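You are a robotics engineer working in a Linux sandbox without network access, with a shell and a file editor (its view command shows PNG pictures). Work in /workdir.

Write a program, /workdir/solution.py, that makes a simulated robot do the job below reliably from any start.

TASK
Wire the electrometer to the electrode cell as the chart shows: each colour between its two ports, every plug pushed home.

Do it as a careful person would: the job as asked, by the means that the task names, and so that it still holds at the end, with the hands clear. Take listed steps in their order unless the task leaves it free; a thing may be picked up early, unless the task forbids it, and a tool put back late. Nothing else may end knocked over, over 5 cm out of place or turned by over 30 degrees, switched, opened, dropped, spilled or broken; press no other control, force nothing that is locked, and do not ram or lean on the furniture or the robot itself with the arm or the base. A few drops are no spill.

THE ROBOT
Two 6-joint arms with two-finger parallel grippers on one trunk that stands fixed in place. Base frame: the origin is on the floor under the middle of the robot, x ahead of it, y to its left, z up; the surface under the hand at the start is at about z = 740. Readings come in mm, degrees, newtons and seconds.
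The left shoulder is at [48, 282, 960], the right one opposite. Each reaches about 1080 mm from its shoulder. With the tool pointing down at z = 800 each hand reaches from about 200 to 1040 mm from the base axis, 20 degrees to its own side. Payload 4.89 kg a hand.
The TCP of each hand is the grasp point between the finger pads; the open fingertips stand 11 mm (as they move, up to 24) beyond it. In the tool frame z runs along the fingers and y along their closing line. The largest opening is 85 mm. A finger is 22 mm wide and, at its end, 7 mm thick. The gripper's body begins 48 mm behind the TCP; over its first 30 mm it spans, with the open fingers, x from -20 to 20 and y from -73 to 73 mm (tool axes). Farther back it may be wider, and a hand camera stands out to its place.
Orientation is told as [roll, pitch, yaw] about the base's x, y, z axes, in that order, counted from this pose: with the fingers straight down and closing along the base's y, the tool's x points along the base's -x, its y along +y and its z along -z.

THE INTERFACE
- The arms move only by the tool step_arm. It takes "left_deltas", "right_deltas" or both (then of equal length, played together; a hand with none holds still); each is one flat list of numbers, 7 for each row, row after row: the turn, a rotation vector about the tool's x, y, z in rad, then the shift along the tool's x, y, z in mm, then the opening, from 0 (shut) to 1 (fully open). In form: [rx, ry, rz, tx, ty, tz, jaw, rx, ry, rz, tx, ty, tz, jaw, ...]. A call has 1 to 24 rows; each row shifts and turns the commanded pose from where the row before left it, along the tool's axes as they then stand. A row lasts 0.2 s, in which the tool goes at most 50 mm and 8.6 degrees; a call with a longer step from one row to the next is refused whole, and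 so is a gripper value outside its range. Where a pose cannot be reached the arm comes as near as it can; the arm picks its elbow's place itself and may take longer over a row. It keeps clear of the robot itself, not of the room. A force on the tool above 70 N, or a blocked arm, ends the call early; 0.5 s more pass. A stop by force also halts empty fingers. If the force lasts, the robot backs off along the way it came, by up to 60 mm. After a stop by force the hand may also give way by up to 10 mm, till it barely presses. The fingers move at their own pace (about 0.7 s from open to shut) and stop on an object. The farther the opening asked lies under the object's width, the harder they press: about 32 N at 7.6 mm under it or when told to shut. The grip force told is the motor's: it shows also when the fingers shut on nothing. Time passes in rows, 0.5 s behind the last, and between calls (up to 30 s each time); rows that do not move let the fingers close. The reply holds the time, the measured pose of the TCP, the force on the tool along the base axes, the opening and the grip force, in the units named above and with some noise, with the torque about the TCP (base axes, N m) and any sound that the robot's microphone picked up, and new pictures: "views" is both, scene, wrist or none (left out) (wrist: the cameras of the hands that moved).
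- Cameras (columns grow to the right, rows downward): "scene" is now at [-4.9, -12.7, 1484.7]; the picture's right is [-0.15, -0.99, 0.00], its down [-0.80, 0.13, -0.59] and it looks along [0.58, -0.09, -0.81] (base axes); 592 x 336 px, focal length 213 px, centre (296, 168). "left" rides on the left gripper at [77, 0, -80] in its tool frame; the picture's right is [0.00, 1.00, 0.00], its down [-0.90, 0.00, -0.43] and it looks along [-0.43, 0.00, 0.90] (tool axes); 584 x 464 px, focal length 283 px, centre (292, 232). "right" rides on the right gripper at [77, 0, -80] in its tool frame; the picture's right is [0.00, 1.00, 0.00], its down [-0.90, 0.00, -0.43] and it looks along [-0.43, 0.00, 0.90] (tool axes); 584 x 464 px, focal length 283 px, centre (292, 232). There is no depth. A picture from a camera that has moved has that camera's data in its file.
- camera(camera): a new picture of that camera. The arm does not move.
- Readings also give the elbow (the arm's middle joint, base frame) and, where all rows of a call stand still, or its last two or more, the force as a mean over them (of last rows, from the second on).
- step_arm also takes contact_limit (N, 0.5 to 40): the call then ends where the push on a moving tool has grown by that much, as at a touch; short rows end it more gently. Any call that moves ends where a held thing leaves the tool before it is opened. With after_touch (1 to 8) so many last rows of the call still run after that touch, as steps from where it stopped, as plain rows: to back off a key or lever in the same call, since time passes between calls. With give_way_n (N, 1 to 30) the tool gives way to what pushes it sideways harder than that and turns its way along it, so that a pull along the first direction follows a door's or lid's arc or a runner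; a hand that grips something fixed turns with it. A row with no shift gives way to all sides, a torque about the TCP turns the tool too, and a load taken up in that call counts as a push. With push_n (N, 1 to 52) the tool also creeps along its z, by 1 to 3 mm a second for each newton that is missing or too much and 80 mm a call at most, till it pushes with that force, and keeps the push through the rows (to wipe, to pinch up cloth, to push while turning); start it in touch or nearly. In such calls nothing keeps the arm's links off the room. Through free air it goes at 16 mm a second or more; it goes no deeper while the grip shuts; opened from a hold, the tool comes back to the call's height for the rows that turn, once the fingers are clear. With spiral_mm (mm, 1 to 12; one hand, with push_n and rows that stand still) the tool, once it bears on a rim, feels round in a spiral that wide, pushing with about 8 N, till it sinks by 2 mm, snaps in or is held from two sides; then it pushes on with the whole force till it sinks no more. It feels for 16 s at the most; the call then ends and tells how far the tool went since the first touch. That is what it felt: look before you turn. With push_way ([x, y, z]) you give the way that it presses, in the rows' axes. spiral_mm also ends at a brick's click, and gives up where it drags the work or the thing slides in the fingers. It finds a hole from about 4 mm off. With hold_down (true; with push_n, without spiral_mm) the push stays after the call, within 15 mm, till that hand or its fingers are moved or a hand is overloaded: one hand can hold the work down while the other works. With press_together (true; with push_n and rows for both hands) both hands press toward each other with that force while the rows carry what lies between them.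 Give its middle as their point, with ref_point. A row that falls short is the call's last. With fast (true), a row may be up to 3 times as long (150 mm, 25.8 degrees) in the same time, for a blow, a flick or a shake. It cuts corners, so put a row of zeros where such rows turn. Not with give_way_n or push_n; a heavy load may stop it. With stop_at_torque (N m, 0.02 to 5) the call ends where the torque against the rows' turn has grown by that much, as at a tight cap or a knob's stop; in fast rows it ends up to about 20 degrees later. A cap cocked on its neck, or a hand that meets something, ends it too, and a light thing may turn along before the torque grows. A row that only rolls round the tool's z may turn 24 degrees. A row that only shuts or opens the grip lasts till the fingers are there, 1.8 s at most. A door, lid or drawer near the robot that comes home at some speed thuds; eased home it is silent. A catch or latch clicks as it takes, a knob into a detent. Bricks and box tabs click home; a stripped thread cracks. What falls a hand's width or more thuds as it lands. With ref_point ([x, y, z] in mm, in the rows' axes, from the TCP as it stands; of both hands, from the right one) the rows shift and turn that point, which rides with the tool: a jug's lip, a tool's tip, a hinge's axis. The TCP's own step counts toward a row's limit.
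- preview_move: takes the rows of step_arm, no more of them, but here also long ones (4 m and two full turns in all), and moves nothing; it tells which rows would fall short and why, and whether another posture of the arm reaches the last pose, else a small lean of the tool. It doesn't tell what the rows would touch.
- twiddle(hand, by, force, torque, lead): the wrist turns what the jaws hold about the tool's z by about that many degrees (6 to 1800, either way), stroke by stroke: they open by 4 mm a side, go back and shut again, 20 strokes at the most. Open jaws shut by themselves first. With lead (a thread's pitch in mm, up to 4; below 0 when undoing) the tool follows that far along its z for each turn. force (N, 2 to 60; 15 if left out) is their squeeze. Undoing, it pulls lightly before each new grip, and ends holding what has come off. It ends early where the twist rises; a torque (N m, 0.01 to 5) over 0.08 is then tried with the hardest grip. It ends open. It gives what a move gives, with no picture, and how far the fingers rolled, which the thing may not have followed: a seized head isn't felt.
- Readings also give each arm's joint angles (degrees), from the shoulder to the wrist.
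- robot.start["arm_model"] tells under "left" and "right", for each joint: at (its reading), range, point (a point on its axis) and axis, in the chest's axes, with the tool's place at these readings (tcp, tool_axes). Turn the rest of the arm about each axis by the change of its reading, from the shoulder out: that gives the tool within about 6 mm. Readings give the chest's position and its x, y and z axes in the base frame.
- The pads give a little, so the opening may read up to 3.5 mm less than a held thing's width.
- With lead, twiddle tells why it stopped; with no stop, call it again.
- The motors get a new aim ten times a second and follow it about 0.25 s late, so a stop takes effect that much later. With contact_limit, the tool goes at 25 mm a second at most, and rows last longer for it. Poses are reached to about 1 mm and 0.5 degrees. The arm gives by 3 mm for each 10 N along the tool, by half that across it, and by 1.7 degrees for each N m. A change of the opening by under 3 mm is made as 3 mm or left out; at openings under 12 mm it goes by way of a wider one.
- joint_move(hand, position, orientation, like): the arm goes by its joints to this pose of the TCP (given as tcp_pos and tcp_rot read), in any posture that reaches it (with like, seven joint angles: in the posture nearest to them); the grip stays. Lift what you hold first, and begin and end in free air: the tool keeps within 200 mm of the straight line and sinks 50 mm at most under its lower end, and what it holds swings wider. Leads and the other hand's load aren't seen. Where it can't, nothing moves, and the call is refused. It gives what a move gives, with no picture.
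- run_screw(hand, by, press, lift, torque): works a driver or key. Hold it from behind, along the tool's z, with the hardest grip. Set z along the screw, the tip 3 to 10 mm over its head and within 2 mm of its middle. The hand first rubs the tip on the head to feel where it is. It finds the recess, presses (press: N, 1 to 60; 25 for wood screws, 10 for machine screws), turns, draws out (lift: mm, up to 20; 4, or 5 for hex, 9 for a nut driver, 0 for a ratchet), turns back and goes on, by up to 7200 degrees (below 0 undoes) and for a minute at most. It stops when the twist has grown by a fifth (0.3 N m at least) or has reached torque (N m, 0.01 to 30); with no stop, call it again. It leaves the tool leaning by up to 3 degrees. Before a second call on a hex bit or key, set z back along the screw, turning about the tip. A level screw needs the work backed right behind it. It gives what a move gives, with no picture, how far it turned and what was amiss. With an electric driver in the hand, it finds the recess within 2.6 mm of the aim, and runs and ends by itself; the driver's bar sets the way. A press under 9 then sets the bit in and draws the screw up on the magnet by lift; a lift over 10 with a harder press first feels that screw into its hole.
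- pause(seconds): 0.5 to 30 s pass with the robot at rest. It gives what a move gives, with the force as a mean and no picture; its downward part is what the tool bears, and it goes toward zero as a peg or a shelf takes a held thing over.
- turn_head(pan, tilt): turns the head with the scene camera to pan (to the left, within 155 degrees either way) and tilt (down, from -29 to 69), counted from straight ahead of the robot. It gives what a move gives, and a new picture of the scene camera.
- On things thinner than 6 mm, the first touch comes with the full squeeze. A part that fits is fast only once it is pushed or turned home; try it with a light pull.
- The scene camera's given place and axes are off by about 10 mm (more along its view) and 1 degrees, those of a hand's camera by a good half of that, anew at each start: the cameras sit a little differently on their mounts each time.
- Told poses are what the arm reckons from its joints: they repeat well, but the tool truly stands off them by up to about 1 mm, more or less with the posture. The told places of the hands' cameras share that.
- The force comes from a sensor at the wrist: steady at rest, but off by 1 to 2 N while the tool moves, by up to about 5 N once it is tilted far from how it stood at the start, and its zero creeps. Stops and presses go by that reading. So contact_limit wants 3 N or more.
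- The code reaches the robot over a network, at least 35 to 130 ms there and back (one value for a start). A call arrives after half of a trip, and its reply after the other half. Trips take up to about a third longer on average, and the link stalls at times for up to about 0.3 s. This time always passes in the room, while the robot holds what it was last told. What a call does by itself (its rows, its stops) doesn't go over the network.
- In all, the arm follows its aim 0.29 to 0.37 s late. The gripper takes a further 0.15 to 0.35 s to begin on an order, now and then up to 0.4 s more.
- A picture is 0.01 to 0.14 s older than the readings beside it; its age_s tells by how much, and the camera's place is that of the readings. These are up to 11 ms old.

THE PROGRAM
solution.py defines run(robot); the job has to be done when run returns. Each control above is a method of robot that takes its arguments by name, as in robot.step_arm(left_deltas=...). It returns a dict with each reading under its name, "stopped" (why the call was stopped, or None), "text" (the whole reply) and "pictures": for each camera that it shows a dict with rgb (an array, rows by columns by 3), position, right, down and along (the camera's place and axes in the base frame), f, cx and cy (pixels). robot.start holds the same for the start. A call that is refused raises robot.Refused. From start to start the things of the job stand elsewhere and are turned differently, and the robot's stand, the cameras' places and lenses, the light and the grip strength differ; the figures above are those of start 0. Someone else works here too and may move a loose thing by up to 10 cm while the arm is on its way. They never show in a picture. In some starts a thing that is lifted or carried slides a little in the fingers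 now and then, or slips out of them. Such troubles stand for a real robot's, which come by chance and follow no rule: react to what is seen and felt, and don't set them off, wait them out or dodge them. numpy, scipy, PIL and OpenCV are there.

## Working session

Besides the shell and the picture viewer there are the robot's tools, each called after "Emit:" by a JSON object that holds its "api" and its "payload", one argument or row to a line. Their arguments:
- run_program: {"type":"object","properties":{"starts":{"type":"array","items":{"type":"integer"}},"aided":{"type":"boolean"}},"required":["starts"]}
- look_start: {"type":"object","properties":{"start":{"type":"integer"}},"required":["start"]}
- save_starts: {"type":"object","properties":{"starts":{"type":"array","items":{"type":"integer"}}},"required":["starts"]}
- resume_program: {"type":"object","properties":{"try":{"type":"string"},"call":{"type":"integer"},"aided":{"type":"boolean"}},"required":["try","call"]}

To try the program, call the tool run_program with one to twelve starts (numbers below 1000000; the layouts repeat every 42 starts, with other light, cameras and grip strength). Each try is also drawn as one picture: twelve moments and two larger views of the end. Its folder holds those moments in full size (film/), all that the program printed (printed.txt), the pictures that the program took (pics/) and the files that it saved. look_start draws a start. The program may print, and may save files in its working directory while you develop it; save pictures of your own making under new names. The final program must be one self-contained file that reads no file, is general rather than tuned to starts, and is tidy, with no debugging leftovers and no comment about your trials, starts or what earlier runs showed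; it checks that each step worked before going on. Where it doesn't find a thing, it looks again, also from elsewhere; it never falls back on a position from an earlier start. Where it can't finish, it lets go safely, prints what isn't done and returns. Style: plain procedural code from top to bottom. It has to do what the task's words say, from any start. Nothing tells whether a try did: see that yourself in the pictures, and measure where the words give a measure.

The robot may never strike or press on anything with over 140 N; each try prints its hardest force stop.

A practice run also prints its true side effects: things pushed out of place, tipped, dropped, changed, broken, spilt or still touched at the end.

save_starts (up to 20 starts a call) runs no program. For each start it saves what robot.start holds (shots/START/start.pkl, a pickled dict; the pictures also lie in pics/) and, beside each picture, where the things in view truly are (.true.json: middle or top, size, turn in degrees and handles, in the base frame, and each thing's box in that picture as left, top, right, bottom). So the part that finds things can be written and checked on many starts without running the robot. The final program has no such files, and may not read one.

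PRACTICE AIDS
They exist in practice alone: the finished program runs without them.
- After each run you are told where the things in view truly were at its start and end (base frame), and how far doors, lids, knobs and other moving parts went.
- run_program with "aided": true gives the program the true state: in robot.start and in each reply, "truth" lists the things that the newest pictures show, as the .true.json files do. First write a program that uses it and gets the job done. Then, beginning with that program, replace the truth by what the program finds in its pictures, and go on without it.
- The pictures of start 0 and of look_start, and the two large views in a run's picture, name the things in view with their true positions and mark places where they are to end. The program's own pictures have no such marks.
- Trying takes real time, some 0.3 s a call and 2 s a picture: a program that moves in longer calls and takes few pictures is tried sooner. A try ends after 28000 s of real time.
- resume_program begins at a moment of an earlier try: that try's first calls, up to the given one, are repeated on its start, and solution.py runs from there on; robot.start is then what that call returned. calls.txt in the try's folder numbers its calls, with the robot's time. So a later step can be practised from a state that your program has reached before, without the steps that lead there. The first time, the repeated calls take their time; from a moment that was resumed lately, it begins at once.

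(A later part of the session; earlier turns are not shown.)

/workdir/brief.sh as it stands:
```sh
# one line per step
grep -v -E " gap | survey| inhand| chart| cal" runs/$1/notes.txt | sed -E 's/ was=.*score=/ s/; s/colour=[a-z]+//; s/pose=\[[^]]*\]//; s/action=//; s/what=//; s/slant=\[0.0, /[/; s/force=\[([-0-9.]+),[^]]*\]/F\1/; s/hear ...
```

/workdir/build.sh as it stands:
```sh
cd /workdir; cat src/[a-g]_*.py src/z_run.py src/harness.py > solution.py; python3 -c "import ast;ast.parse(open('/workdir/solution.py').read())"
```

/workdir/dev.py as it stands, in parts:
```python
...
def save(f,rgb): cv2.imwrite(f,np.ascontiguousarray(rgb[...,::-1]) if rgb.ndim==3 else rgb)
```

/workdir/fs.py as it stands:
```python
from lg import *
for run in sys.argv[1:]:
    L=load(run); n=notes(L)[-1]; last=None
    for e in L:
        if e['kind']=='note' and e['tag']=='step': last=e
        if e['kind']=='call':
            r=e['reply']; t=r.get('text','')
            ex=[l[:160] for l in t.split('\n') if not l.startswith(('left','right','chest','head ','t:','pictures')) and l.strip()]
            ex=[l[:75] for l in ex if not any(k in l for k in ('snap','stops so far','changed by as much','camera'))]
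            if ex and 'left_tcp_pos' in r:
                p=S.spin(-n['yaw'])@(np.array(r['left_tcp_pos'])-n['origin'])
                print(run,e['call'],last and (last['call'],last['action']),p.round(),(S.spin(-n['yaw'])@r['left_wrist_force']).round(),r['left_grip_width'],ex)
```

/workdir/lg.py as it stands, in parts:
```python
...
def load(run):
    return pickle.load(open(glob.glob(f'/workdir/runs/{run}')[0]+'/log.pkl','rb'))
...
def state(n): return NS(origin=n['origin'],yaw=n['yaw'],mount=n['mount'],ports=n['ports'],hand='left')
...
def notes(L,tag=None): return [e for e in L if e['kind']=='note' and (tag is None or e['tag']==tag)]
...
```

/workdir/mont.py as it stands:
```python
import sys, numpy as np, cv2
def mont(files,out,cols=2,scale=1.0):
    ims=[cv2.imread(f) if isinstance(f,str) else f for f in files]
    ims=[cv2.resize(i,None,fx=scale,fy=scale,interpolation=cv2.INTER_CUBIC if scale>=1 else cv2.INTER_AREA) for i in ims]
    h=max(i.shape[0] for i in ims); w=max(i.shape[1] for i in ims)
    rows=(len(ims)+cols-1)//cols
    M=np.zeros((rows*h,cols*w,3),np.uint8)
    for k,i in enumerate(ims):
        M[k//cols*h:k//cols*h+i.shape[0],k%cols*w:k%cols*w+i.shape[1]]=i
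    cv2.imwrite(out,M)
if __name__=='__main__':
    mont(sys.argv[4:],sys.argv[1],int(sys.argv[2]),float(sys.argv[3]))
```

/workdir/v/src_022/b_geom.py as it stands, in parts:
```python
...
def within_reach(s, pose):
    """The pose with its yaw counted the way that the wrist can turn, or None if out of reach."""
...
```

View /workdir/v/a.png

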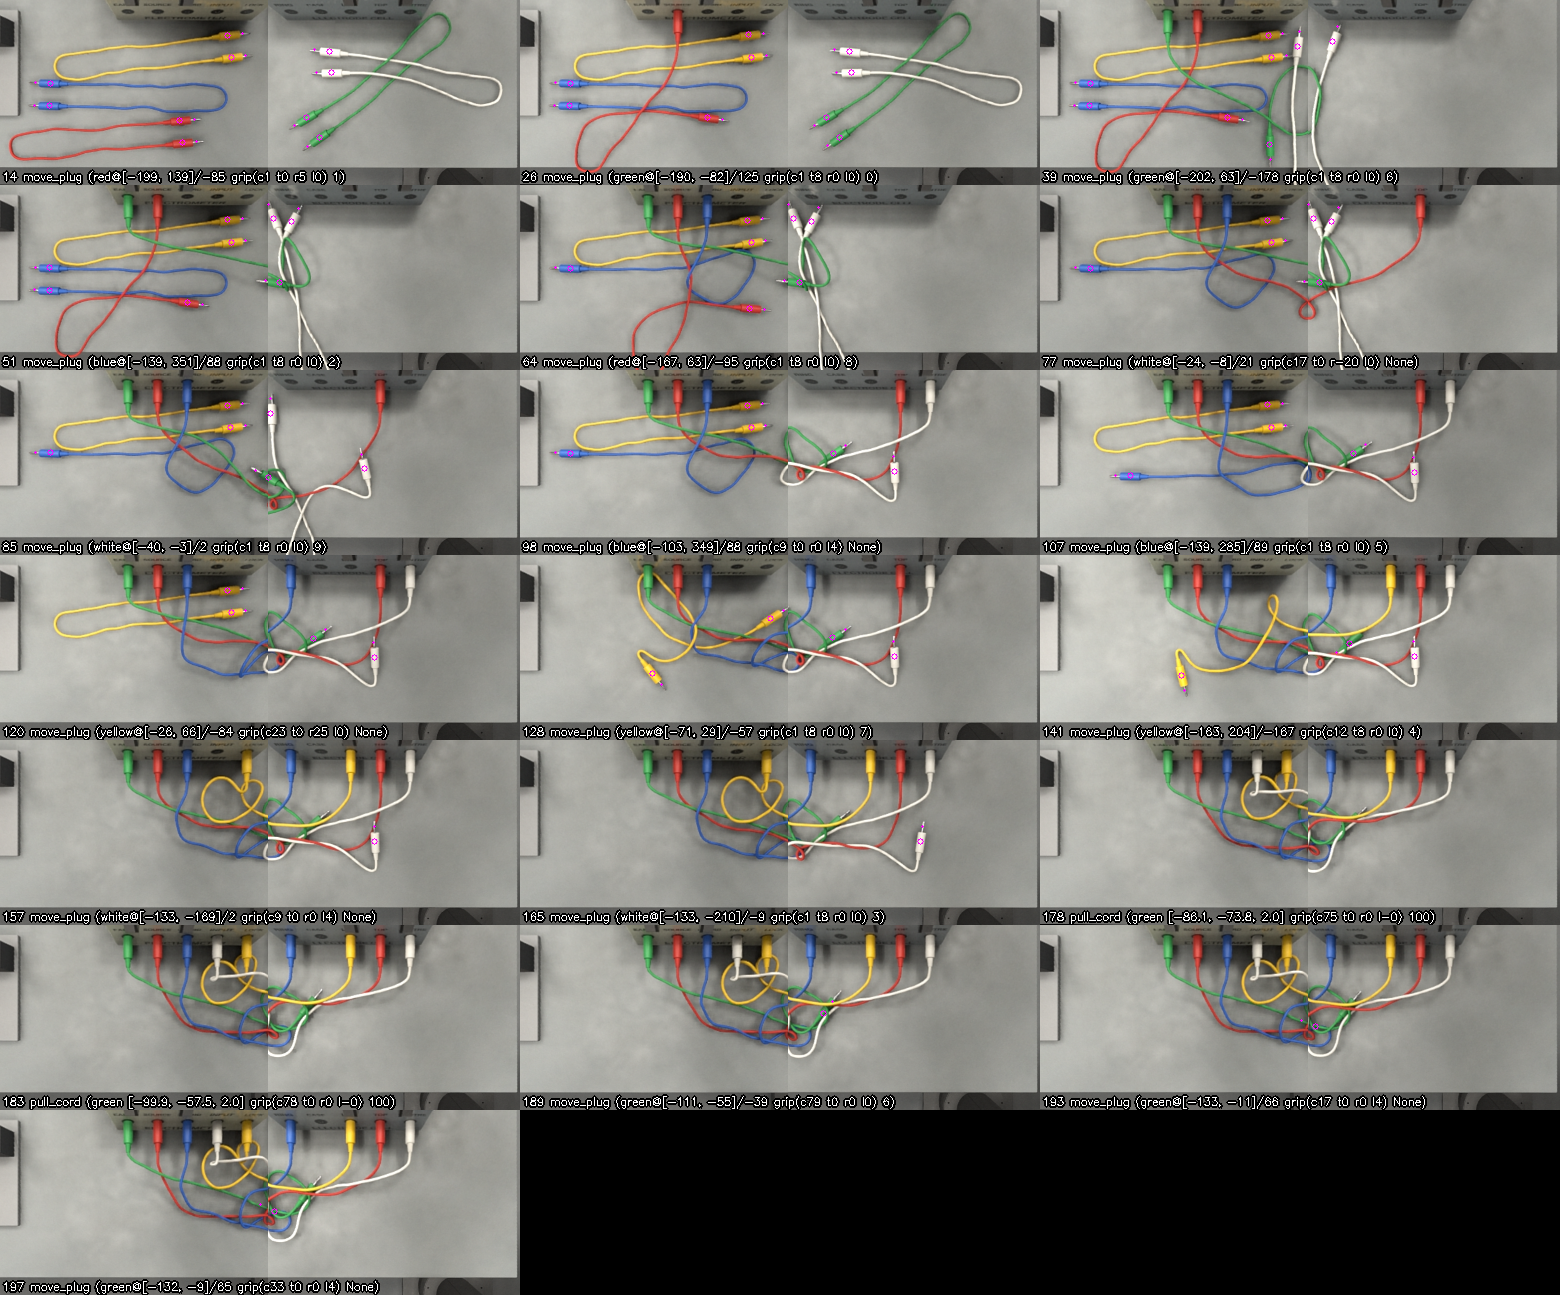

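```bash
cd /workdir && cat lg.py | head -40; python3 - <<'E'
from lg import *
L=load('022_start55')
for n in notes(L,'step'):
    if 45<n['call']<170:
        print(n['call'],n['what'],round(n['cost']))
        for x in n['steps']:
            if 'green' in x: print('     ',x)
E
```

```text
import pickle, cv2, glob, numpy as np, importlib, sys
from types import SimpleNamespace as NS
from mont import mont
import solution as S
def load(run):
    return pickle.load(open(glob.glob(f'/workdir/runs/{run}')[0]+'/log.pkl','rb'))
def pic(L,i,cam='left'):
    p=dict(L[i]['reply']['pictures'][cam]); p['rgb']=cv2.imdecode(p['rgb'],1); return p
def state(n): return NS(origin=n['origin'],yaw=n['yaw'],mount=n['mount'],ports=n['ports'],hand='left')
def view(L,n,i=None):
    i=n['pic'] if i is None else i
    s=state(n); v=S.make_view(s,pic(L,i),n['mount'])
    while 'left_tcp_pos' not in L[i].get('reply',{}): i-=1
    s.reply=L[i]['reply']; v.hidden=S.finger_mask(s,v); return v
def notes(L,tag=None): return [e for e in L if e['kind']=='note' and (tag is None or e['tag']==tag)]
def bgr(im):
    im=np.clip(im,0,255).astype('u1')
    return np.ascontiguousarray(im[...,::-1]) if im.ndim==3 else cv2.cvtColor(im,cv2.COLOR_GRAY2BGR)
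def truths(L,n):
    T={}
    for e in L:
        if e is n: break
        for t in (e.get('reply') or {}).get('truth') or []:
            if 'plug' in t['name']: T[(t['name'].split()[0],tuple(t['centre']))]=S.spin(-n['yaw'])@(np.array(t['centre'])-n['origin'])
    return [(k[0],v) for k,v in T.items()]
51 (blue@[-139, 351]/88 grip(c1 t8 r0 l0) 2) 31
      (56.40 pull_cord (green [-126.5, -17.8, 6.5] grip(c5 t0 r0 l-0) 35))
64 (red@[-167, 63]/-95 grip(c1 t8 r0 l0) 8) 19
      (56.40 pull_cord (green [-126.2, -17.3, 6.5] grip(c5 t0 r0 l-0) 35))
      (113.23 move_plug (green@[-126, -17]/83 grip(c71 t8 r0 l0) 6))
77 (white@[-24, -8]/21 grip(c17 t0 r-20 l0) None) 37
      (56.40 pull_cord (green [-126.0, -17.7, 6.5] grip(c5 t0 r0 l-0) 35))
      (113.38 move_plug (green@[-126, -18]/86 grip(c71 t8 r0 l0) 6))
85 (white@[-40, -3]/2 grip(c1 t8 r0 l0) 9) 17
      (51.40 move_plug (green@[-142, 0]/60 grip(c15 t0 r0 l4) None))
      (97.15 move_plug (green@[-142, 0]/60 grip(c71 t8 r0 l0) 6))
      (124.00 pull_cord (green [-142.4, -0.0, 6.5] grip(c73 t0 r0 l-0) 35))
98 (blue@[-103, 349]/88 grip(c9 t0 r0 l4) None) 39
      (87.97 pull_cord (green [-103.5, -71.6, 6.5] grip(c43 t0 r0 l-0) 35))
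      (89.54 move_plug (green@[-104, -72]/-56 grip(c71 t8 r0 l0) 6))
107 (blue@[-139, 285]/89 grip(c1 t8 r0 l0) 5) 35
      (87.85 pull_cord (green [-103.4, -71.3, 6.5] grip(c43 t0 r0 l-0) 35))
      (89.42 move_plug (green@[-103, -71]/-56 grip(c71 t8 r0 l0) 6))
120 (yellow@[-26, 66]/-84 grip(c23 t0 r25 l0) None) 43
      (87.44 pull_cord (green [-102.9, -71.4, 6.5] grip(c43 t0 r0 l-0) 35))
      (89.01 move_plug (green@[-103, -71]/-56 grip(c71 t8 r0 l0) 6))
128 (yellow@[-71, 29]/-57 grip(c1 t8 r0 l0) 7) 14
      (86.99 pull_cord (green [-102.4, -70.7, 6.5] grip(c43 t0 r0 l-0) 35))
      (88.58 move_plug (green@[-102, -71]/-56 grip(c71 t8 r0 l0) 6))
141 (yellow@[-163, 204]/-167 grip(c12 t8 r0 l0) 4) 31
      (148.37 move_plug (green@[-112, -64]/126 grip(c112 t0 r0 l4) None))
      (165.69 move_plug (green@[-112, -64]/126 grip(c141 t0 r-5 l0) 6))
157 (white@[-133, -169]/2 grip(c9 t0 r0 l4) None) 45
      (141.80 pull_cord (green [-92.5, 104.2, 2.0] grip(c72 t0 r0 l-0) 100))
165 (white@[-133, -210]/-9 grip(c1 t8 r0 l0) 3) 24
      (141.80 pull_cord (green [-91.6, 103.6, 2.0] grip(c72 t0 r0 l-0) 100))
```

```bash
cd /workdir && ls runs/022_start55 runs/022_start55/film; sh brief.sh 022_start55 200 | sed -n '41,82p' | cut -c1-150; python3 fs.py 022_start55
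```

```text
runs/022_start55:
calls.txt
film
film.png
log.pkl
notes.txt
pics
printed.txt
solution.py

runs/022_start55/film:
00_0s.png
01_59s.png
02_150s.png
03_288s.png
04_522s.png
05_830s.png
06_1236s.png
07_1528s.png
08_1892s.png
09_2477s.png
10_3060s.png
11_3583s.png
292 t1736 pull_cord c161 (green [-89.5, -65.4, 2.0] grip(c91 t0 r0 l-0) 100) | cord length=165.00 opening=12.00 |
298 t1777 push_again cost=-50 (4) | push gap=2.11 F-19.8 () | push gap=-0.51 F-19.9 () | push gap=-3.69 F-20.1 () |
307 t1815 pull_cord c163 (green [-89.1, -65.8, 2.0] grip(c93 t0 r0 l-0) 100) | cord length=125.00 opening=12.00 |
313 t1857 pull_cord c137 (green [-136.3, -12.0, 6.5] grip(c86 t0 r0 l-0) 35) | cord length=55.00 opening=12.00 |
319 t1897 pull_cord c138 (green [-136.1, -11.4, 6.5] grip(c87 t0 r8 l-0) 35) | cord length=75.00 opening=12.00 | lay spot=[-130.0, -120.0, 6.5] turn=-
329 t1945 pull_cord c69 (green [-120.2, -25.3, 6.5] grip(c18 t0 r0 l-0) 35) | cord length=85.00 opening=12.00 | lay spot=[-190.0, -60.0, 6.5] turn=122
339 t1999 pull_cord c147 (green [-126.1, -36.5, 6.5] grip(c97 t0 r0 l-0) 35) | cord length=15.00 opening=12.00 |
346 t2041 pull_cord c157 (green [-126.8, -36.5, 6.5] grip(c106 t0 r0 l-0) 35) | cord length=25.00 opening=12.00 |
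353 t2084 move_plug c135 (green@[-127, -37]/-118 grip(c100 t14 r-14 l0) None) | hover s0.80 | grip c173 cv0.61 |
360 t2129 pull_cord c148 (green [-131.4, -35.1, 6.5] grip(c97 t0 r8 l-0) 35) | cord length=25.00 opening=12.00 | lay spot=[-180.0, -90.0, 6.5] turn=-1
370 t2184 pull_cord c125 (green [-121.6, -16.0, 6.5] grip(c74 t0 r0 l-0) 35) | cord length=35.00 opening=12.00 |
376 t2224 push_again cost=-50 (0) | push gap=-0.01 F-13.0 () | push gap=-1.14 F-19.2 () | push gap=-4.11 F-19.0 () |
386 t2266 pull_cord c141 (green [-122.9, -15.0, 6.5] grip(c91 t0 r-8 l-0) 35) | cord length=35.00 opening=12.00 |
392 t2307 move_plug c139 (green@[-119, -11]/-138 grip(c103 t0 r0 l4) None) | hover s0.75 | grip c124 cv2.20 |
399 t2354 pull_cord c161 (green [-136.2, -20.5, 6.5] grip(c111 t0 r-8 l-0) 35) | cord length=65.00 opening=12.00 |
405 t2395 pull_cord c142 (green [-135.5, -19.5, 6.5] grip(c91 t0 r0 l-0) 35) | cord length=45.00 opening=12.00 |
411 t2436 pull_cord c175 (green [-134.4, -18.6, 6.5] grip(c124 t0 r0 l-0) 35) | cord length=45.00 opening=12.00 |
417 t2477 pull_cord c137 (green [-133.6, -17.1, 6.5] grip(c86 t0 r0 l-0) 35) | cord length=135.00 opening=12.00 |
423 t2514 pull_cord c144 (green [-133.6, -16.7, 6.5] grip(c93 t0 r0 l-0) 35) | cord length=195.00 opening=12.00 |
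429 t2554 pull_cord c154 (green [-134.1, -15.9, 6.5] grip(c103 t0 r0 l-0) 35) | cord length=145.00 opening=12.00 | lay spot=[-140.0, 225.0, 6.5] turn=
439 t2600 pull_cord c152 (green [-136.1, -14.1, 6.5] grip(c101 t0 r0 l-0) 35) | cord length=195.00 opening=12.00 | lay spot=[-190.0, -105.0, 6.5] turn
449 t2644 pull_cord c155 (green [-137.0, -12.2, 6.5] grip(c104 t0 r0 l-0) 35) | cord length=275.00 opening=12.00 |
455 t2686 move_plug c146 (green@[-124, -5]/-141 grip(c110 t0 r0 l4) None) | hover s0.62 | grip c144 cv2.20 |
462 t2731 pull_cord c145 (green [-127.8, -4.0, 6.5] grip(c95 t0 r0 l-0) 35) | cord length=205.00 opening=12.00 |
468 t2770 move_plug c131 (green@[-124, 3]/-140 grip(c105 t8 r0 l0) 6) | hover s0.72 | grip c170 cv3.11 |
473 t2812 move_plug c147 (green@[-123, -1]/-138 grip(c121 t8 r0 l0) 6) | hover s0.87 | grip c189 cv3.11 |
478 t2853 pull_cord c160 (green [-128.2, -6.4, 6.5] grip(c109 t0 r0 l-0) 35) | cord length=45.00 opening=12.00 |
484 t2894 move_plug c133 (green@[-120, -1]/-137 grip(c97 t0 r0 l4) None) | hover s0.90 | grip c132 cv2.91 | lay spot=[-140.0, 240.0, 6.5] turn=-90.00 
499 t2984 move_plug c126 (green@[-116, 26]/-126 grip(c91 t0 r0 l4) None) | hover s0.90 | grip c51 cv2.20 | lay spot=[-140.0, 270.0, 6.5] turn=-90.00 |
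509 t3037 move_plug c77 (green@[-121, 22]/-129 grip(c41 t0 r10 l0) None) | hover s0.89 | grip c162 cv2.20 | lay spot=[-130.0, 270.0, 6.5] turn=-90.00 
519 t3098 move_plug c100 (green@[-144, 138]/-168 grip(c71 t8 r0 l0) 6) | hover s0.78 | grip c70 cv4.71 |
526 t3140 move_plug c88 (green@[-147, 120]/-6 grip(c52 t0 r0 l4) None) | hover s0.96 | grip c58 cv2.20 |
531 t3174 push_again cost=-50 (5) | push gap=0.08 F-15.4 () | push gap=-0.21 F-23.6 () |
539 t3212 move_plug c53 (green@[-147, 105]/-2 grip(c17 t0 r0 l4) None) | hover s0.95 | grip c17 cv2.20 | lay spot=[-190.0, 60.0, 6.5] turn=-1.72 |
548 t3261 move_plug c37 (green@[-189, 62]/0 grip(c17 t0 r0 l4) None) | hover s0.94 | grip c17 cv2.20 | lay spot=[-130.0, 225.0, 6.5] turn=0.52 |
559 t3322 move_plug c100 (green@[-155, 151]/1 grip(c71 t8 r0 l0) 6) | hover s0.79 | grip c70 cv4.71 |
564 t3358 move_plug c108 (green@[-150, 141]/13 grip(c79 t8 r0 l0) 6) | hover s0.73 | grip c78 cv4.71 |
569 t3396 move_plug c112 (green@[-148, 137]/20 grip(c77 t0 r0 l4) None) | hover s0.94 | grip c79 cv2.20 | lay spot=[-150.0, 195.0, 6.5] turn=19.28 |
578 t3442 move_plug c53 (green@[-170, 159]/14 grip(c24 t0 r0 l4) None) | hover s0.88 | grip c40 cv2.20 | lay spot=[-140.0, 210.0, 6.5] turn=13.38 |
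588 t3497 move_plug c115 (green@[-177, 134]/12 grip(c90 t0 r0 l4) None) | hover s0.84 | grip c93 cv2.20 | lay spot=[-160.0, 195.0, 6.5] turn=12.14 |
598 t3553 pull_cord c54 (blue [-31.0, 125.4, 6.5] grip(c19 t0 r0 l-0) 35) | cord length=135.00 opening=12.00 | lay spot=[-110.0, 195.0, 6.5] turn=51.1

022_start55 443 (439, 'pull_cord') [-173.  -59.   31.] [ 5. -5.  0.] 5.2 ['stopped in row 3 (left hand): the held thing left the tool; the commanded p']
022_start55 458 (455, 'move_plug') [-113.    6.   31.] [-1.  1.  3.] 4.9 ['stopped in row 1 (left hand): the force on the tool passed its limit at 70 ']
022_start55 592 (588, 'move_plug') [-223.  124.   32.] [ 0.  0. -1.] 13.3 ['heard: pop']
```

```bash
cd /workdir && python3 - <<'E'
from PIL import Image
ims=[Image.open('runs/022_start55/film/'+n) for n in ('09_2477s.png','10_3060s.png','11_3583s.png')]
print(ims[0].size)
w,h=ims[0].size
o=Image.new('RGB',(w*3,h))
for i,m in enumerate(ims): o.paste(m,(i*w,0))
o.thumbnail((1600,900)); o.save('v/a.png')
E
```

```text
(640, 400)
```

View /workdir/v/a.png

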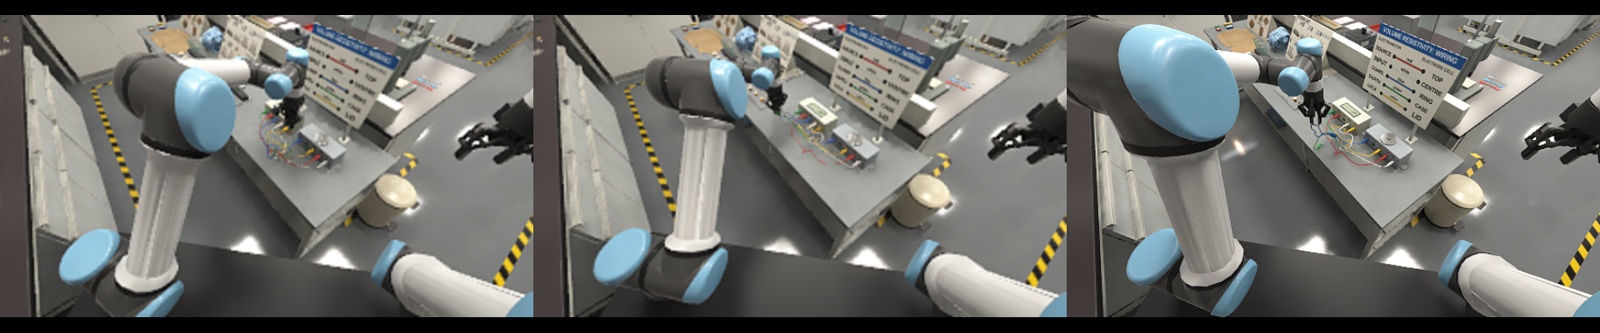

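```bash
cd /workdir && sh build.sh && cat > t32.py <<'E'
from lg import *
import os
runs=[os.path.basename(r) for r in sorted(glob.glob('runs/0[12][0-9]_start*')) if os.path.basename(r)[:3] in('017','019','022')]
res={}
for r in runs:
    try: L=load(r); n=notes(L,'cal')[0]
    except Exception as e: continue
    s=state(n); s.robot=NS(start=L[0]['reply'])
    for y in (280,-280):
        for z in (420,480,540):
            for t in (0,20,40,60):
                res.setdefault((y,z,t),[]).append(S.within_reach(s,[-130,y,z,0,t,0]) is not None)
    print(r,s.origin.round(),round(s.yaw),end='; ')
print()
for k,v in res.items(): print(k,sum(v),len(v),end=' | ')
E
python3 t32.py
```

```text
017_start0 [644. -48. 739.] -45; 017_start10 [750. -12. 740.] -45; 017_start11 [645. -47. 740.] -45; 017_start12 [590. 473. 741.] 0; 017_start23 [786.  22. 740.] -45; 017_start27 [489. 371. 740.] 0; 017_start4 [591. 472. 740.] 0; 017_start5 [715.  93. 740.] -45; 017_start6 [644. -49. 740.] -45; 017_start7 [590. 471. 740.] 0; 017_start8 [715. -47. 741.] -45; 017_start9 [645. -47. 739.] -45; 019_start1 [ 646. -120.  741.] -45; 019_start13 [750. -13. 739.] -45; 019_start14 [589. 472. 740.] 0; 019_start15 [591. 474. 739.] 0; 019_start16 [679. -85. 740.] -45; 019_start17 [679.  57. 740.] -45; 019_start19 [751. -12. 740.] -45; 019_start2 [590. 472. 740.] 0; 019_start20 [679. -84. 740.] -45; 019_start21 [679.  59. 739.] -45; 019_start3 [591. 422. 740.] 0; 022_start18 [590. 471. 740.] 0; 022_start22 [590. 523. 740.] 0; 022_start24 [589. 423. 740.] 0; 022_start25 [751. -13. 740.] -45; 022_start26 [680. -83. 740.] -45; 022_start28 [639. 370. 739.] 0; 022_start29 [715. -47. 739.] -45; 022_start48 [644. -49. 740.] -45; 022_start53 [647. -49. 739.] -45; 022_start55 [751. -13. 739.] -45; 022_start61 [750.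 -13. 740.] -45; 022_start65 [785.  23. 740.] -45; 
(280, 420, 0) 27 35 | (280, 420, 20) 34 35 | (280, 420, 40) 34 35 | (280, 420, 60) 34 35 | (280, 480, 0) 21 35 | (280, 480, 20) 30 35 | (280, 480, 40) 31 35 | (280, 480, 60) 31 35 | (280, 540, 0) 12 35 | (280, 540, 20) 22 35 | (280, 540, 40) 26 35 | (280, 540, 60) 26 35 | (-280, 420, 0) 35 35 | (-280, 420, 20) 35 35 | (-280, 420, 40) 35 35 | (-280, 420, 60) 35 35 | (-280, 480, 0) 35 35 | (-280, 480, 20) 35 35 | (-280, 480, 40) 35 35 | (-280, 480, 60) 35 35 | (-280, 540, 0) 34 35 | (-280, 540, 20) 34 35 | (-280, 540, 40) 34 35 | (-280, 540, 60) 34 35 | 
```

```bash
cd /workdir && for r in $(ls runs | grep -E "^(017|019|022)" | grep -v -E "start55$|019_start13"); do sh brief.sh $r 170 | awk -v r=$r '{c=$4; sub(/^c/,"",c); if (c+0>=62) print r, $0}'; done | cut -c1-190
```

```text
017_start11 261 t1219 move_plug c83 (red@[-173, 0]/-123 grip(c71 t8 r0 l0) 8) | hover s0.88 | grip c70 cv4.71 | press F-19.2 | press F-15.2 | press F-12.4 | press F-9.3 | press F-12.
017_start23 163 t752 move_plug c64 (yellow@[-99, -56]/-90 grip(c3 t0 r10 l0) 7) | hover s0.94 | grip c3 cv4.22 | press F-8.9 | press F-19.4 | press F-17.9 | press F-17.9 | press F-15
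017_start23 215 t952 move_plug c107 (red@[-90, 11]/-6 grip(c88 t0 r15 l0) None) | hover s0.88 |
017_start23 220 t985 pull_cord c108 (red [-90.4, 11.2, 6.5] grip(c73 t0 r0 l-0) 35) | cord length=25.00 opening=12.00 |
017_start23 227 t1025 move_plug c117 (red@[-91, 12]/-5 grip(c97 t0 r25 l0) None) | hover s0.91 | grip c171 cv0.88 | lay spot=[-150.0, 165.0, 6.5] turn=-4.99 |
017_start23 249 t1126 pull_cord c62 (red [-134.6, 86.7, 6.5] grip(c11 t0 r0 l-0) 35) | cord length=95.00 opening=12.00 | lay spot=[-120.0, 0.0, 6.5] turn=-95.53 |
017_start23 260 t1175 move_plug c93 (red@[-133, 90]/-2 grip(c71 t8 r0 l0) 8) | hover s0.64 | grip c70 cv4.71 |
017_start23 265 t1209 move_plug c101 (red@[-136, 91]/2 grip(c79 t8 r0 l0) 8) | hover s0.79 | grip c79 cv5.34 |
017_start23 270 t1243 move_plug c109 (red@[-137, 91]/2 grip(c87 t8 r0 l0) 8) | hover s0.78 | grip c86 cv4.71 | press F-4.1 | press F-9.2 | push gap=1.98 F-19.5 () | push gap=-2.33 F-
017_start4 172 t784 pull_cord c142 (yellow [-92.3, 135.3, 2.0] grip(c73 t0 r0 l-0) 100) | cord length=15.00 opening=12.00 |
017_start4 179 t822 pull_cord c159 (yellow [-1.6, 120.8, 2.0] grip(c89 t0 r8 l-0) 100) | cord length=95.00 opening=12.00 | lay spot=[-130.0, 225.0, 6.5] turn=-60.00 | caught F2.5 |
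017_start4 189 t871 pull_cord c82 (yellow [-92.7, -48.3, 6.5] grip(c48 t0 r0 l-0) 35) | cord length=105.00 opening=32.00 |
017_start4 200 t946 move_plug c85 (yellow@[-119, 6]/-70 grip(c50 t0 r0 l4) None) | hover s0.97 | grip c44 cv2.20 | lay spot=[-140.0, -45.0, 6.5] turn=-69.47 |
017_start5 175 t777 move_plug c67 (green@[-148, -173]/-36 grip(c31 t0 r0 l4) None) | hover s0.96 | grip c15 cv2.20 |
017_start5 182 t821 move_plug c68 (green@[-147, -171]/-36 grip(c32 t0 r0 l4) None) | hover s0.95 | grip c41 cv2.20 | lay spot=[-110.0, -120.0, 6.5] turn=-35.77 |
017_start6 228 t1163 pull_cord c78 (yellow [-105.4, -24.5, 6.5] grip(c32 t0 r0 l-0) 35) | cord length=15.00 opening=22.00 | caught F2.9 |
017_start7 233 t1100 move_plug c63 (yellow@[-131, 129]/-121 grip(c19 t0 r0 l4) None) | hover s0.87 | grip c14 cv2.20 | lay spot=[-110.0, 285.0, 6.5] turn=-90.00 |
019_start1 177 t827 move_plug c66 (yellow@[-200, 22]/-103 grip(c71 t8 r0 l0) 7) | hover s0.94 | grip c70 cv4.71 | press F-3.4 | press F-4.3 | push gap=1.59 F-15.6 (snap) | push gap=
019_start15 138 t557 pull_cord c117 (yellow [-95.0, -37.9, 6.5] grip(c72 t0 r0 l-0) 35) | cord length=15.00 opening=12.00 |
019_start15 145 t598 pull_cord c122 (yellow [-95.8, -38.2, 6.5] grip(c77 t0 r0 l-0) 35) | cord length=55.00 opening=12.00 |
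019_start15 152 t639 pull_cord c83 (yellow [-104.0, -50.6, 6.5] grip(c30 t0 r8 l-0) 35) | cord length=155.00 opening=12.00 |
019_start15 159 t678 pull_cord c108 (yellow [-95.6, -38.9, 6.5] grip(c62 t0 r8 l-0) 35) | cord length=145.00 opening=12.00 |
019_start15 166 t719 pull_cord c126 (yellow [-95.6, -38.6, 6.5] grip(c80 t0 r0 l-0) 35) | cord length=85.00 opening=12.00 |
019_start15 173 t759 pull_cord c132 (yellow [-95.8, -38.8, 6.5] grip(c86 t0 r0 l-0) 35) | cord length=65.00 opening=12.00 |
019_start15 180 t800 pull_cord c69 (yellow [-95.7, -39.0, 6.5] grip(c23 t0 r0 l-0) 35) | cord length=195.00 opening=12.00 | lay spot=[-180.0, -135.0, 6.5] turn=-78.37 |
019_start16 208 t949 pull_cord c74 (green [-89.2, -172.1, 6.5] grip(c39 t0 r0 l-0) 35) | cord length=35.00 opening=32.00 | caught F2.8 |
019_start16 226 t1024 pull_cord c170 (green [-108.9, 55.7, 2.0] grip(c101 t0 r0 l-0) 100) | cord length=15.00 opening=12.00 |
019_start16 231 t1061 pull_cord c182 (green [-110.9, 56.3, 2.0] grip(c113 t0 r8 l-0) 100) | cord length=15.00 opening=12.00 |
019_start16 236 t1098 pull_cord c162 (green [-112.4, 57.0, 2.0] grip(c92 t0 r8 l-0) 100) | cord length=75.00 opening=12.00 | lay spot=[-130.0, 210.0, 6.5] turn=-100.00 | caught F2.2 
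019_start19 277 t1342 pull_cord c62 (green [-146.8, 28.6, 6.5] grip(c11 t0 r0 l-0) 35) | cord length=95.00 opening=12.00 | lay spot=[-160.0, 120.0, 6.5] turn=62.11 |
019_start19 293 t1440 move_plug c128 (green@[-136, 103]/65 grip(c92 t0 r0 l4) None) | hover s0.64 | grip c79 cv2.20 | lay spot=[-160.0, 135.0, 6.5] turn=62.80 |
019_start2 214 t1027 pull_cord c94 (yellow [-153.3, 314.5, 6.5] grip(c44 t0 r0 l-0) 35) | cord length=15.00 opening=44.00 |
019_start3 178 t849 move_plug c67 (green@[-122, -298]/-50 grip(c1 t8 r0 l0) 6) | hover s0.96 | grip c0 cv4.71 | press F-3.6 | press F-3.3 | push gap=-0.74 F-10.8 (snap) | push gap=-
022_start18 164 t759 pull_cord c71 (white [-116.7, -64.6, 6.5] grip(c20 t0 r-8 l-0) 35) | cord length=35.00 opening=12.00 | lay spot=[-190.0, -150.0, 6.5] turn=116.17 |
022_start22 216 t979 pull_cord c62 (yellow [-125.1, -73.3, 6.5] grip(c11 t0 r0 l-0) 35) | cord length=25.00 opening=12.00 | lay spot=[-160.0, -165.0, 6.5] turn=-96.90 |
022_start22 224 t1034 move_plug c89 (yellow@[-117, -107]/49 grip(c54 t0 r0 l4) None) | hover s0.97 | grip c17 cv2.20 | lay spot=[-130.0, -195.0, 6.5] turn=49.05 |
022_start24 234 t1081 move_plug c96 (white@[-100, -10]/-36 grip(c87 t8 r0 l0) 3) | hover s0.60 | grip c97 cv4.71 | caught F0.7 | lay spot=[-100.0, 60.0, 6.5] turn=-2.99 |
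022_start26 168 t753 pull_cord c80 (white [-94.9, -168.7, 6.5] grip(c43 t0 r0 l-0) 35) | cord length=15.00 opening=44.00 | caught F3.7 |
022_start28 161 t788 pull_cord c64 (red [-111.4, 27.2, 6.5] grip(c13 t0 r0 l-0) 35) | cord length=45.00 opening=12.00 | lay spot=[-130.0, 180.0, 6.5] turn=49.28 |
022_start29 252 t1308 move_plug c63 (blue@[-110, 267]/-49 grip(c28 t0 r0 l4) None) | hover s0.95 | grip c23 cv2.20 | lay spot=[-110.0, 330.0, 6.5] turn=-49.52 |
022_start53 245 t1151 move_plug c106 (green@[-70, 22]/-158 grip(c86 t-22 r0 l0) None) | hover s0.75 | grip c86 cv2.57 |
022_start53 262 t1276 move_plug c62 (green@[-72, 108]/-9 grip(c42 t0 r0 l4) None) | hover s0.81 | grip c78 cv4.71 | lay spot=[-130.0, 165.0, 6.5] turn=-14.80 |
```

```bash
cd /workdir && python3 - <<'E'
from lg import *
import re
for run,col,upto in (('017_start23','red',215),('017_start4','yellow',172),('019_start15','yellow',138),('019_start16','green',226),('019_start19','green',293),('022_start24','white',234),('022_start53','green',245),('019_start2','yellow',214),('022_start22','yellow',224)):
    L=load(run); print(run)
    for n in notes(L,'step'):
        if n['call']>upto: break
        anch=sum(n['wiring'][p]==col for p in n['gaps'])
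        o=[x for x in n['steps'] if col in x]
        pl=[(p[1][:2].round().astype(int).tolist()) for p in n['loose'] if p[0]==col]
        if anch: print('  ',n['call'],n['what'][1:7],round(n['cost']),'| a%d'%anch,pl,re.sub(r' grip\((c\d+)[^)]*\)',r' \1',o[0])[:60] if o else '')
E
```

```text
017_start23
   27 green@ 9 | a1 [[-169, 56]] (37.67 move_plug (red@[-169, 56]/-112 c7 None))
   39 white@ 19 | a1 [[-169, 56]] (37.57 move_plug (red@[-169, 56]/-112 c7 None))
   53 white@ 21 | a1 [[-169, 56]] (37.58 move_plug (red@[-169, 56]/-112 c7 None))
   61 blue@[ 32 | a1 [[-169, 55]] (37.61 move_plug (red@[-169, 55]/-112 c7 None))
   74 blue@[ 33 | a1 [[-168, 55]] (38.24 move_plug (red@[-168, 55]/-112 c7 None))
   87 red@[- 29 | a1 [[-191, 56]] (29.40 move_plug (red@[-191, 56]/-157 c9 None))
   98 yellow 38 | a1 [[-121, 28]] (42.86 move_plug (red@[-121, 28]/-48 c7 None))
   106 white@ 13 | a1 [[-112, 31]] (88.64 move_plug (red@[-112, 31]/-35 c53 None))
   123 green@ 19 | a1 [[-111, 32]] (128.75 pull_cord (red [-111.2, 32.3, 6.5] c78 35))
   136 yellow 54 | a1 [[-111, 32]] (129.08 pull_cord (red [-110.8, 31.6, 6.5] c78 35))
   145 yellow 53 | a1 [[-96, 21]] (113.43 pull_cord (red [-95.7, 21.3, 6.5] c75 35))
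   154 yellow 59 | a1 [[-88, 16]] (181.77 move_plug (red@[-88, 16]/-7 c162 None))
   163 yellow 64 | a1 [[-89, 13]] (132.13 pull_cord (red [-88.9, 13.4, 6.5] c97 35))
   186 yellow 31 | a1 [[-89, 11]] (105.05 move_plug (red@[-89, 11]/-2 c85 None))
   189 yellow 35 | a1 [[-89, 11]] (105.02 move_plug (red@[-89, 11]/-2 c85 None))
   199 yellow 37 | a1 [[-92, 9]] (108.70 move_plug (red@[-92, 9]/-2 c89 None))
   215 red@[- 108 | a1 [[-90, 11]] (107.67 move_plug (red@[-90, 11]/-6 c88 None))
017_start4
   152 white  53 | a1 [[-81, -31]] (108.00 pull_cord (yellow [-80.9, -31.2, 6.5] c73 35))
   159 white@ 21 | a1 [[-81, -33]] (81.40 pull_cord (yellow [-81.4, -32.8, 6.5] c46 35))
   172 yellow 143 | a1 [] (142.86 pull_cord (yellow [-92.3, 135.3, 2.0] c73 100))
019_start15
019_start16
   66 blue@[ 28 | a1 [[-150, -73]] (56.40 pull_cord (green [-149.6, -72.6, 6.5] c5 35))
   80 white@ 39 | a1 [[-147, -81]] (52.80 pull_cord (green [-146.8, -81.3, 6.5] c2 35))
   88 yellow 48 | a1 [[-145, -84]] (51.40 move_plug (green@[-145, -84]/-8 c15 None))
   97 0) -50 | a1 [[-145, -84]] (51.40 move_plug (green@[-145, -84]/-7 c15 None))
   105 white@ 20 | a1 [[-145, -84]] (51.40 move_plug (green@[-145, -84]/-7 c15 None))
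   119 3) -50 | a1 [[-135, -167]] (45.40 move_plug (green@[-135, -167]/-40 c9 None))
   127 3) -20 | a1 [[-135, -167]] (45.40 move_plug (green@[-135, -167]/-40 c9 None))
   135 blue@[ 20 | a1 [[-135, -166]] (47.24 move_plug (green@[-135, -166]/-40 c11 None))
   148 yellow 29 | a1 [[-135, -166]] (45.40 move_plug (green@[-135, -166]/-39 c9 None))
   157 3) 10 | a1 [[-135, -166]] (45.40 move_plug (green@[-135, -166]/-39 c9 None))
   165 yellow 29 | a1 [[-134, -166]] (45.40 move_plug (green@[-134, -166]/-40 c9 None))
   173 yellow -1 | a1 [[-132, -160]] (50.40 move_plug (green@[-132, -160]/-41 c14 None))
   186 yellow 21 | a1 [[-133, -159]] (53.61 move_plug (green@[-133, -159]/-41 c18 None))
   199 green@ 50 | a1 [[-132, -159]] (50.40 move_plug (green@[-132, -159]/-41 c14 None))
   208 green  74 | a1 [[-89, -172]] (74.20 pull_cord (green [-89.2, -172.1, 6.5] c39 35))
   218 3) 40 | a1 [] (91.24 pull_cord (green [-108.4, 56.3, 2.0] c21 100))
   226 green  171 | a1 [] (170.76 pull_cord (green [-108.9, 55.7, 2.0] c101 100))
019_start19
   67 blue@[ 30 | a1 [[-164, -37]] (45.47 move_plug (green@[-164, -37]/110 c12 None))
   80 blue@[ 31 | a1 [[-164, -36]] (42.78 move_plug (green@[-164, -36]/110 c9 None))
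   88 yellow 35 | a1 [[-164, -37]] (42.83 move_plug (green@[-164, -37]/110 c9 None))
   96 white@ 42 | a1 [[-164, -37]] (42.79 move_plug (green@[-164, -37]/110 c9 None))
   106 6) -50 | a1 [[-163, -27]] (43.50 move_plug (green@[-163, -27]/111 c9 None))
   114 white@ 31 | a1 [[-163, -27]] (43.49 move_plug (green@[-163, -27]/111 c9 None))
   127 blue@[ 41 | a1 [[-112, 75]] (90.49 move_plug (green@[-112, 75]/91 c71 0))
   140 yellow 44 | a1 [[-111, 75]] (102.20 pull_cord (green [-111.2, 74.7, 6.5] c51 35))
   152 yellow 29 | a1 [[-113, 79]] (58.80 pull_cord (green [-112.8, 79.1, 6.5] c8 35))
   161 yellow 34 | a1 [[-114, 80]] (58.80 pull_cord (green [-113.5, 79.8, 6.5] c8 35))
   174 yellow 47 | a1 [[-112, 79]] (56.82 move_plug (green@[-112, 79]/79 c21 None))
   183 3) -50 | a1 [[-112, 78]] (52.80 pull_cord (green [-112.1, 78.3, 6.5] c2 35))
   191 yellow -10 | a1 [[-112, 78]] (52.80 pull_cord (green [-112.1, 78.2, 6.5] c2 35))
   206 4) -50 | a1 [] (3.00 pull_cord (green [-230.0, -108.0, 2.0] c3 100))
   215 3) -20 | a1 [] (1.80 pull_cord (green [-230.0, -55.0, 2.0] c2 100))
   223 green  2 | a1 [] (1.80 pull_cord (green [-230.0, -107.0, 2.0] c2 100))
   230 green  5 | a1 [] (5.40 pull_cord (green [-230.7, -111.5, 2.0] c5 100))
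   237 yellow 42 | a1 [[-146, 29]] (51.40 move_plug (green@[-146, 29]/87 c15 None))
   243 yellow 45 | a1 [[-146, 29]] (51.40 move_plug (green@[-146, 29]/87 c15 None))
   252 yellow 27 | a1 [[-146, 30]] (62.40 pull_cord (green [-145.8, 29.9, 6.5] c11 35))
   269 7) -50 | a1 [[-147, 28]] (62.40 pull_cord (green [-146.6, 28.4, 6.5] c11 35))
   277 green  62 | a1 [[-147, 29]] (62.40 pull_cord (green [-146.8, 28.6, 6.5] c11 35))
   285 green  13 | a1 [] (13.40 pull_cord (green [-230.7, -100.5, 2.0] c13 100))
   293 green@ 128 | a1 [[-136, 103]] (128.40 move_plug (green@[-136, 103]/65 c92 None))
022_start24
   70 blue@[ 30 | a1 [[-107, -67]] (86.39 move_plug (white@[-107, -67]/38 c3 3))
   83 blue@[ 34 | a1 [[-107, -67]] (85.90 move_plug (white@[-107, -67]/38 c3 3))
   92 yellow 36 | a1 [[-107, -67]] (85.81 move_plug (white@[-107, -67]/37 c3 3))
   101 0) -50 | a1 [[-107, -67]] (20.62 move_plug (white@[-107, -67]/37 c3 3))
   110 yellow 9 | a1 [[-104, -68]] (15.91 move_plug (white@[-104, -68]/34 c1 3))
   124 white@ 16 | a1 [[-105, -68]] (16.38 move_plug (white@[-105, -68]/31 c1 3))
   146 blue@[ 34 | a1 [[-22, 85]] (70.40 pull_cord (white [-21.5, 85.2, 6.5] c35 35))
   165 green@ 43 | a1 [[-23, 85]] (60.31 pull_cord (white [-23.4, 85.2, 6.5] c25 35))
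   173 green@ 20 | a1 [[-41, 113]] (41.60 pull_cord (white [-40.6, 113.3, 6.5] c7 35))
   187 white  40 | a1 [[-39, 117]] (40.16 pull_cord (white [-38.5, 117.0, 6.5] c5 35))
   194 white@ 29 | a1 [[-81, -33]] (29.40 move_plug (white@[-81, -33]/-35 c9 None))
   197 white@ 40 | a1 [[-81, -33]] (39.90 move_plug (white@[-81, -33]/-36 c20 None))
   207 white@ 45 | a1 [[-109, -19]] (44.94 move_plug (white@[-109, -19]/-55 c9 None))
   210 yellow 53 | a1 [[-110, -19]] (55.53 move_plug (white@[-110, -19]/-55 c20 None))
   217 yellow 12 | a1 [[-101, -15]] (53.03 move_plug (white@[-101, -15]/-25 c25 None))
   230 white@ 50 | a1 [[-101, -15]] (50.10 move_plug (white@[-101, -15]/-24 c22 None))
   234 white@ 96 | a1 [[-100, -10]] (96.48 move_plug (white@[-100, -10]/-36 c87 3))
022_start53
   51 white@ 23 | a1 [[-137, -7]] (47.90 move_plug (green@[-137, -7]/145 c12 None))
   64 white@ 30 | a1 [[-137, -7]] (47.90 move_plug (green@[-137, -7]/145 c12 None))
   72 blue@[ 25 | a1 [[-137, -7]] (47.90 move_plug (green@[-137, -7]/145 c12 None))
   85 5) -50 | a1 [[-117, -28]] (73.07 pull_cord (green [-117.3, -28.1, 6.5] c22 35))
   93 red@[- 29 | a1 [[-118, -29]] (72.00 pull_cord (green [-118.0, -28.6, 6.5] c21 35))
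   101 red@[- 11 | a1 [[-118, -21]] (88.78 move_plug (green@[-118, -21]/-167 c71 6))
   113 yellow 39 | a1 [[-117, -20]] (88.80 move_plug (green@[-117, -20]/-165 c71 6))
   122 0) -50 | a1 [[-116, -20]] (88.80 move_plug (green@[-116, -20]/-164 c71 6))
   130 white@ 25 | a1 [[-116, -20]] (88.79 move_plug (green@[-116, -20]/-164 c71 6))
   146 green@ 45 | a1 [[-116, -18]] (45.40 move_plug (green@[-116, -18]/-169 c9 None))
   158 yellow 45 | a1 [[-128, 39]] (57.60 pull_cord (green [-128.2, 38.6, 6.5] c7 35))
   173 green  58 | a1 [[-128, 38]] (57.60 pull_cord (green [-127.6, 38.3, 6.5] c7 35))
   185 2) -50 | a1 [[-94, 59]] (111.98 pull_cord (green [-94.0, 58.6, 6.5] c75 35))
   193 yellow 58 | a1 [[-94, 58]] (111.93 pull_cord (green [-93.9, 58.3, 6.5] c75 35))
   200 yellow 18 | a1 [[-95, 59]] (59.36 pull_cord (green [-95.5, 58.7, 6.5] c21 35))
   213 4) -50 | a1 [[-189, 79]] (99.40 move_plug (green@[-189, 79]/170 c79 None))
   221 4) -20 | a1 [[-188, 79]] (99.40 move_plug (green@[-188, 79]/169 c79 None))
   230 4) 10 | a1 [[-188, 79]] (99.40 move_plug (green@[-188, 79]/169 c79 None))
   245 green@ 106 | a1 [[-70, 22]] (106.35 move_plug (green@[-70, 22]/-158 c86 None))
019_start2
   177 white@ 22 | a1 [[-152, 230]] (42.86 move_plug (yellow@[-152, 230]/-147 c7 None))
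   190 yellow 43 | a1 [[-152, 230]] (42.86 move_plug (yellow@[-152, 230]/-147 c7 None))
   200 yellow 50 | a1 [[-124, 281]] (50.40 move_plug (yellow@[-124, 281]/-90 c14 None))
   208 yellow 58 | a1 [[-153, 317]] (58.04 move_plug (yellow@[-153, 317]/-144 c22 None))
   214 yellow 95 | a1 [[-153, 314]] (94.80 pull_cord (yellow [-153.3, 314.5, 6.5] c44 35))
022_start22
   211 yellow 55 | a1 [[-122, -70]] (55.20 pull_cord (yellow [-122.4, -70.0, 6.5] c4 35))
   216 yellow 62 | a1 [[-125, -73]] (62.00 pull_cord (yellow [-125.1, -73.3, 6.5] c11 35))
   224 yellow 90 | a1 [[-117, -107]] (89.90 move_plug (yellow@[-117, -107]/49 c54 None))
```

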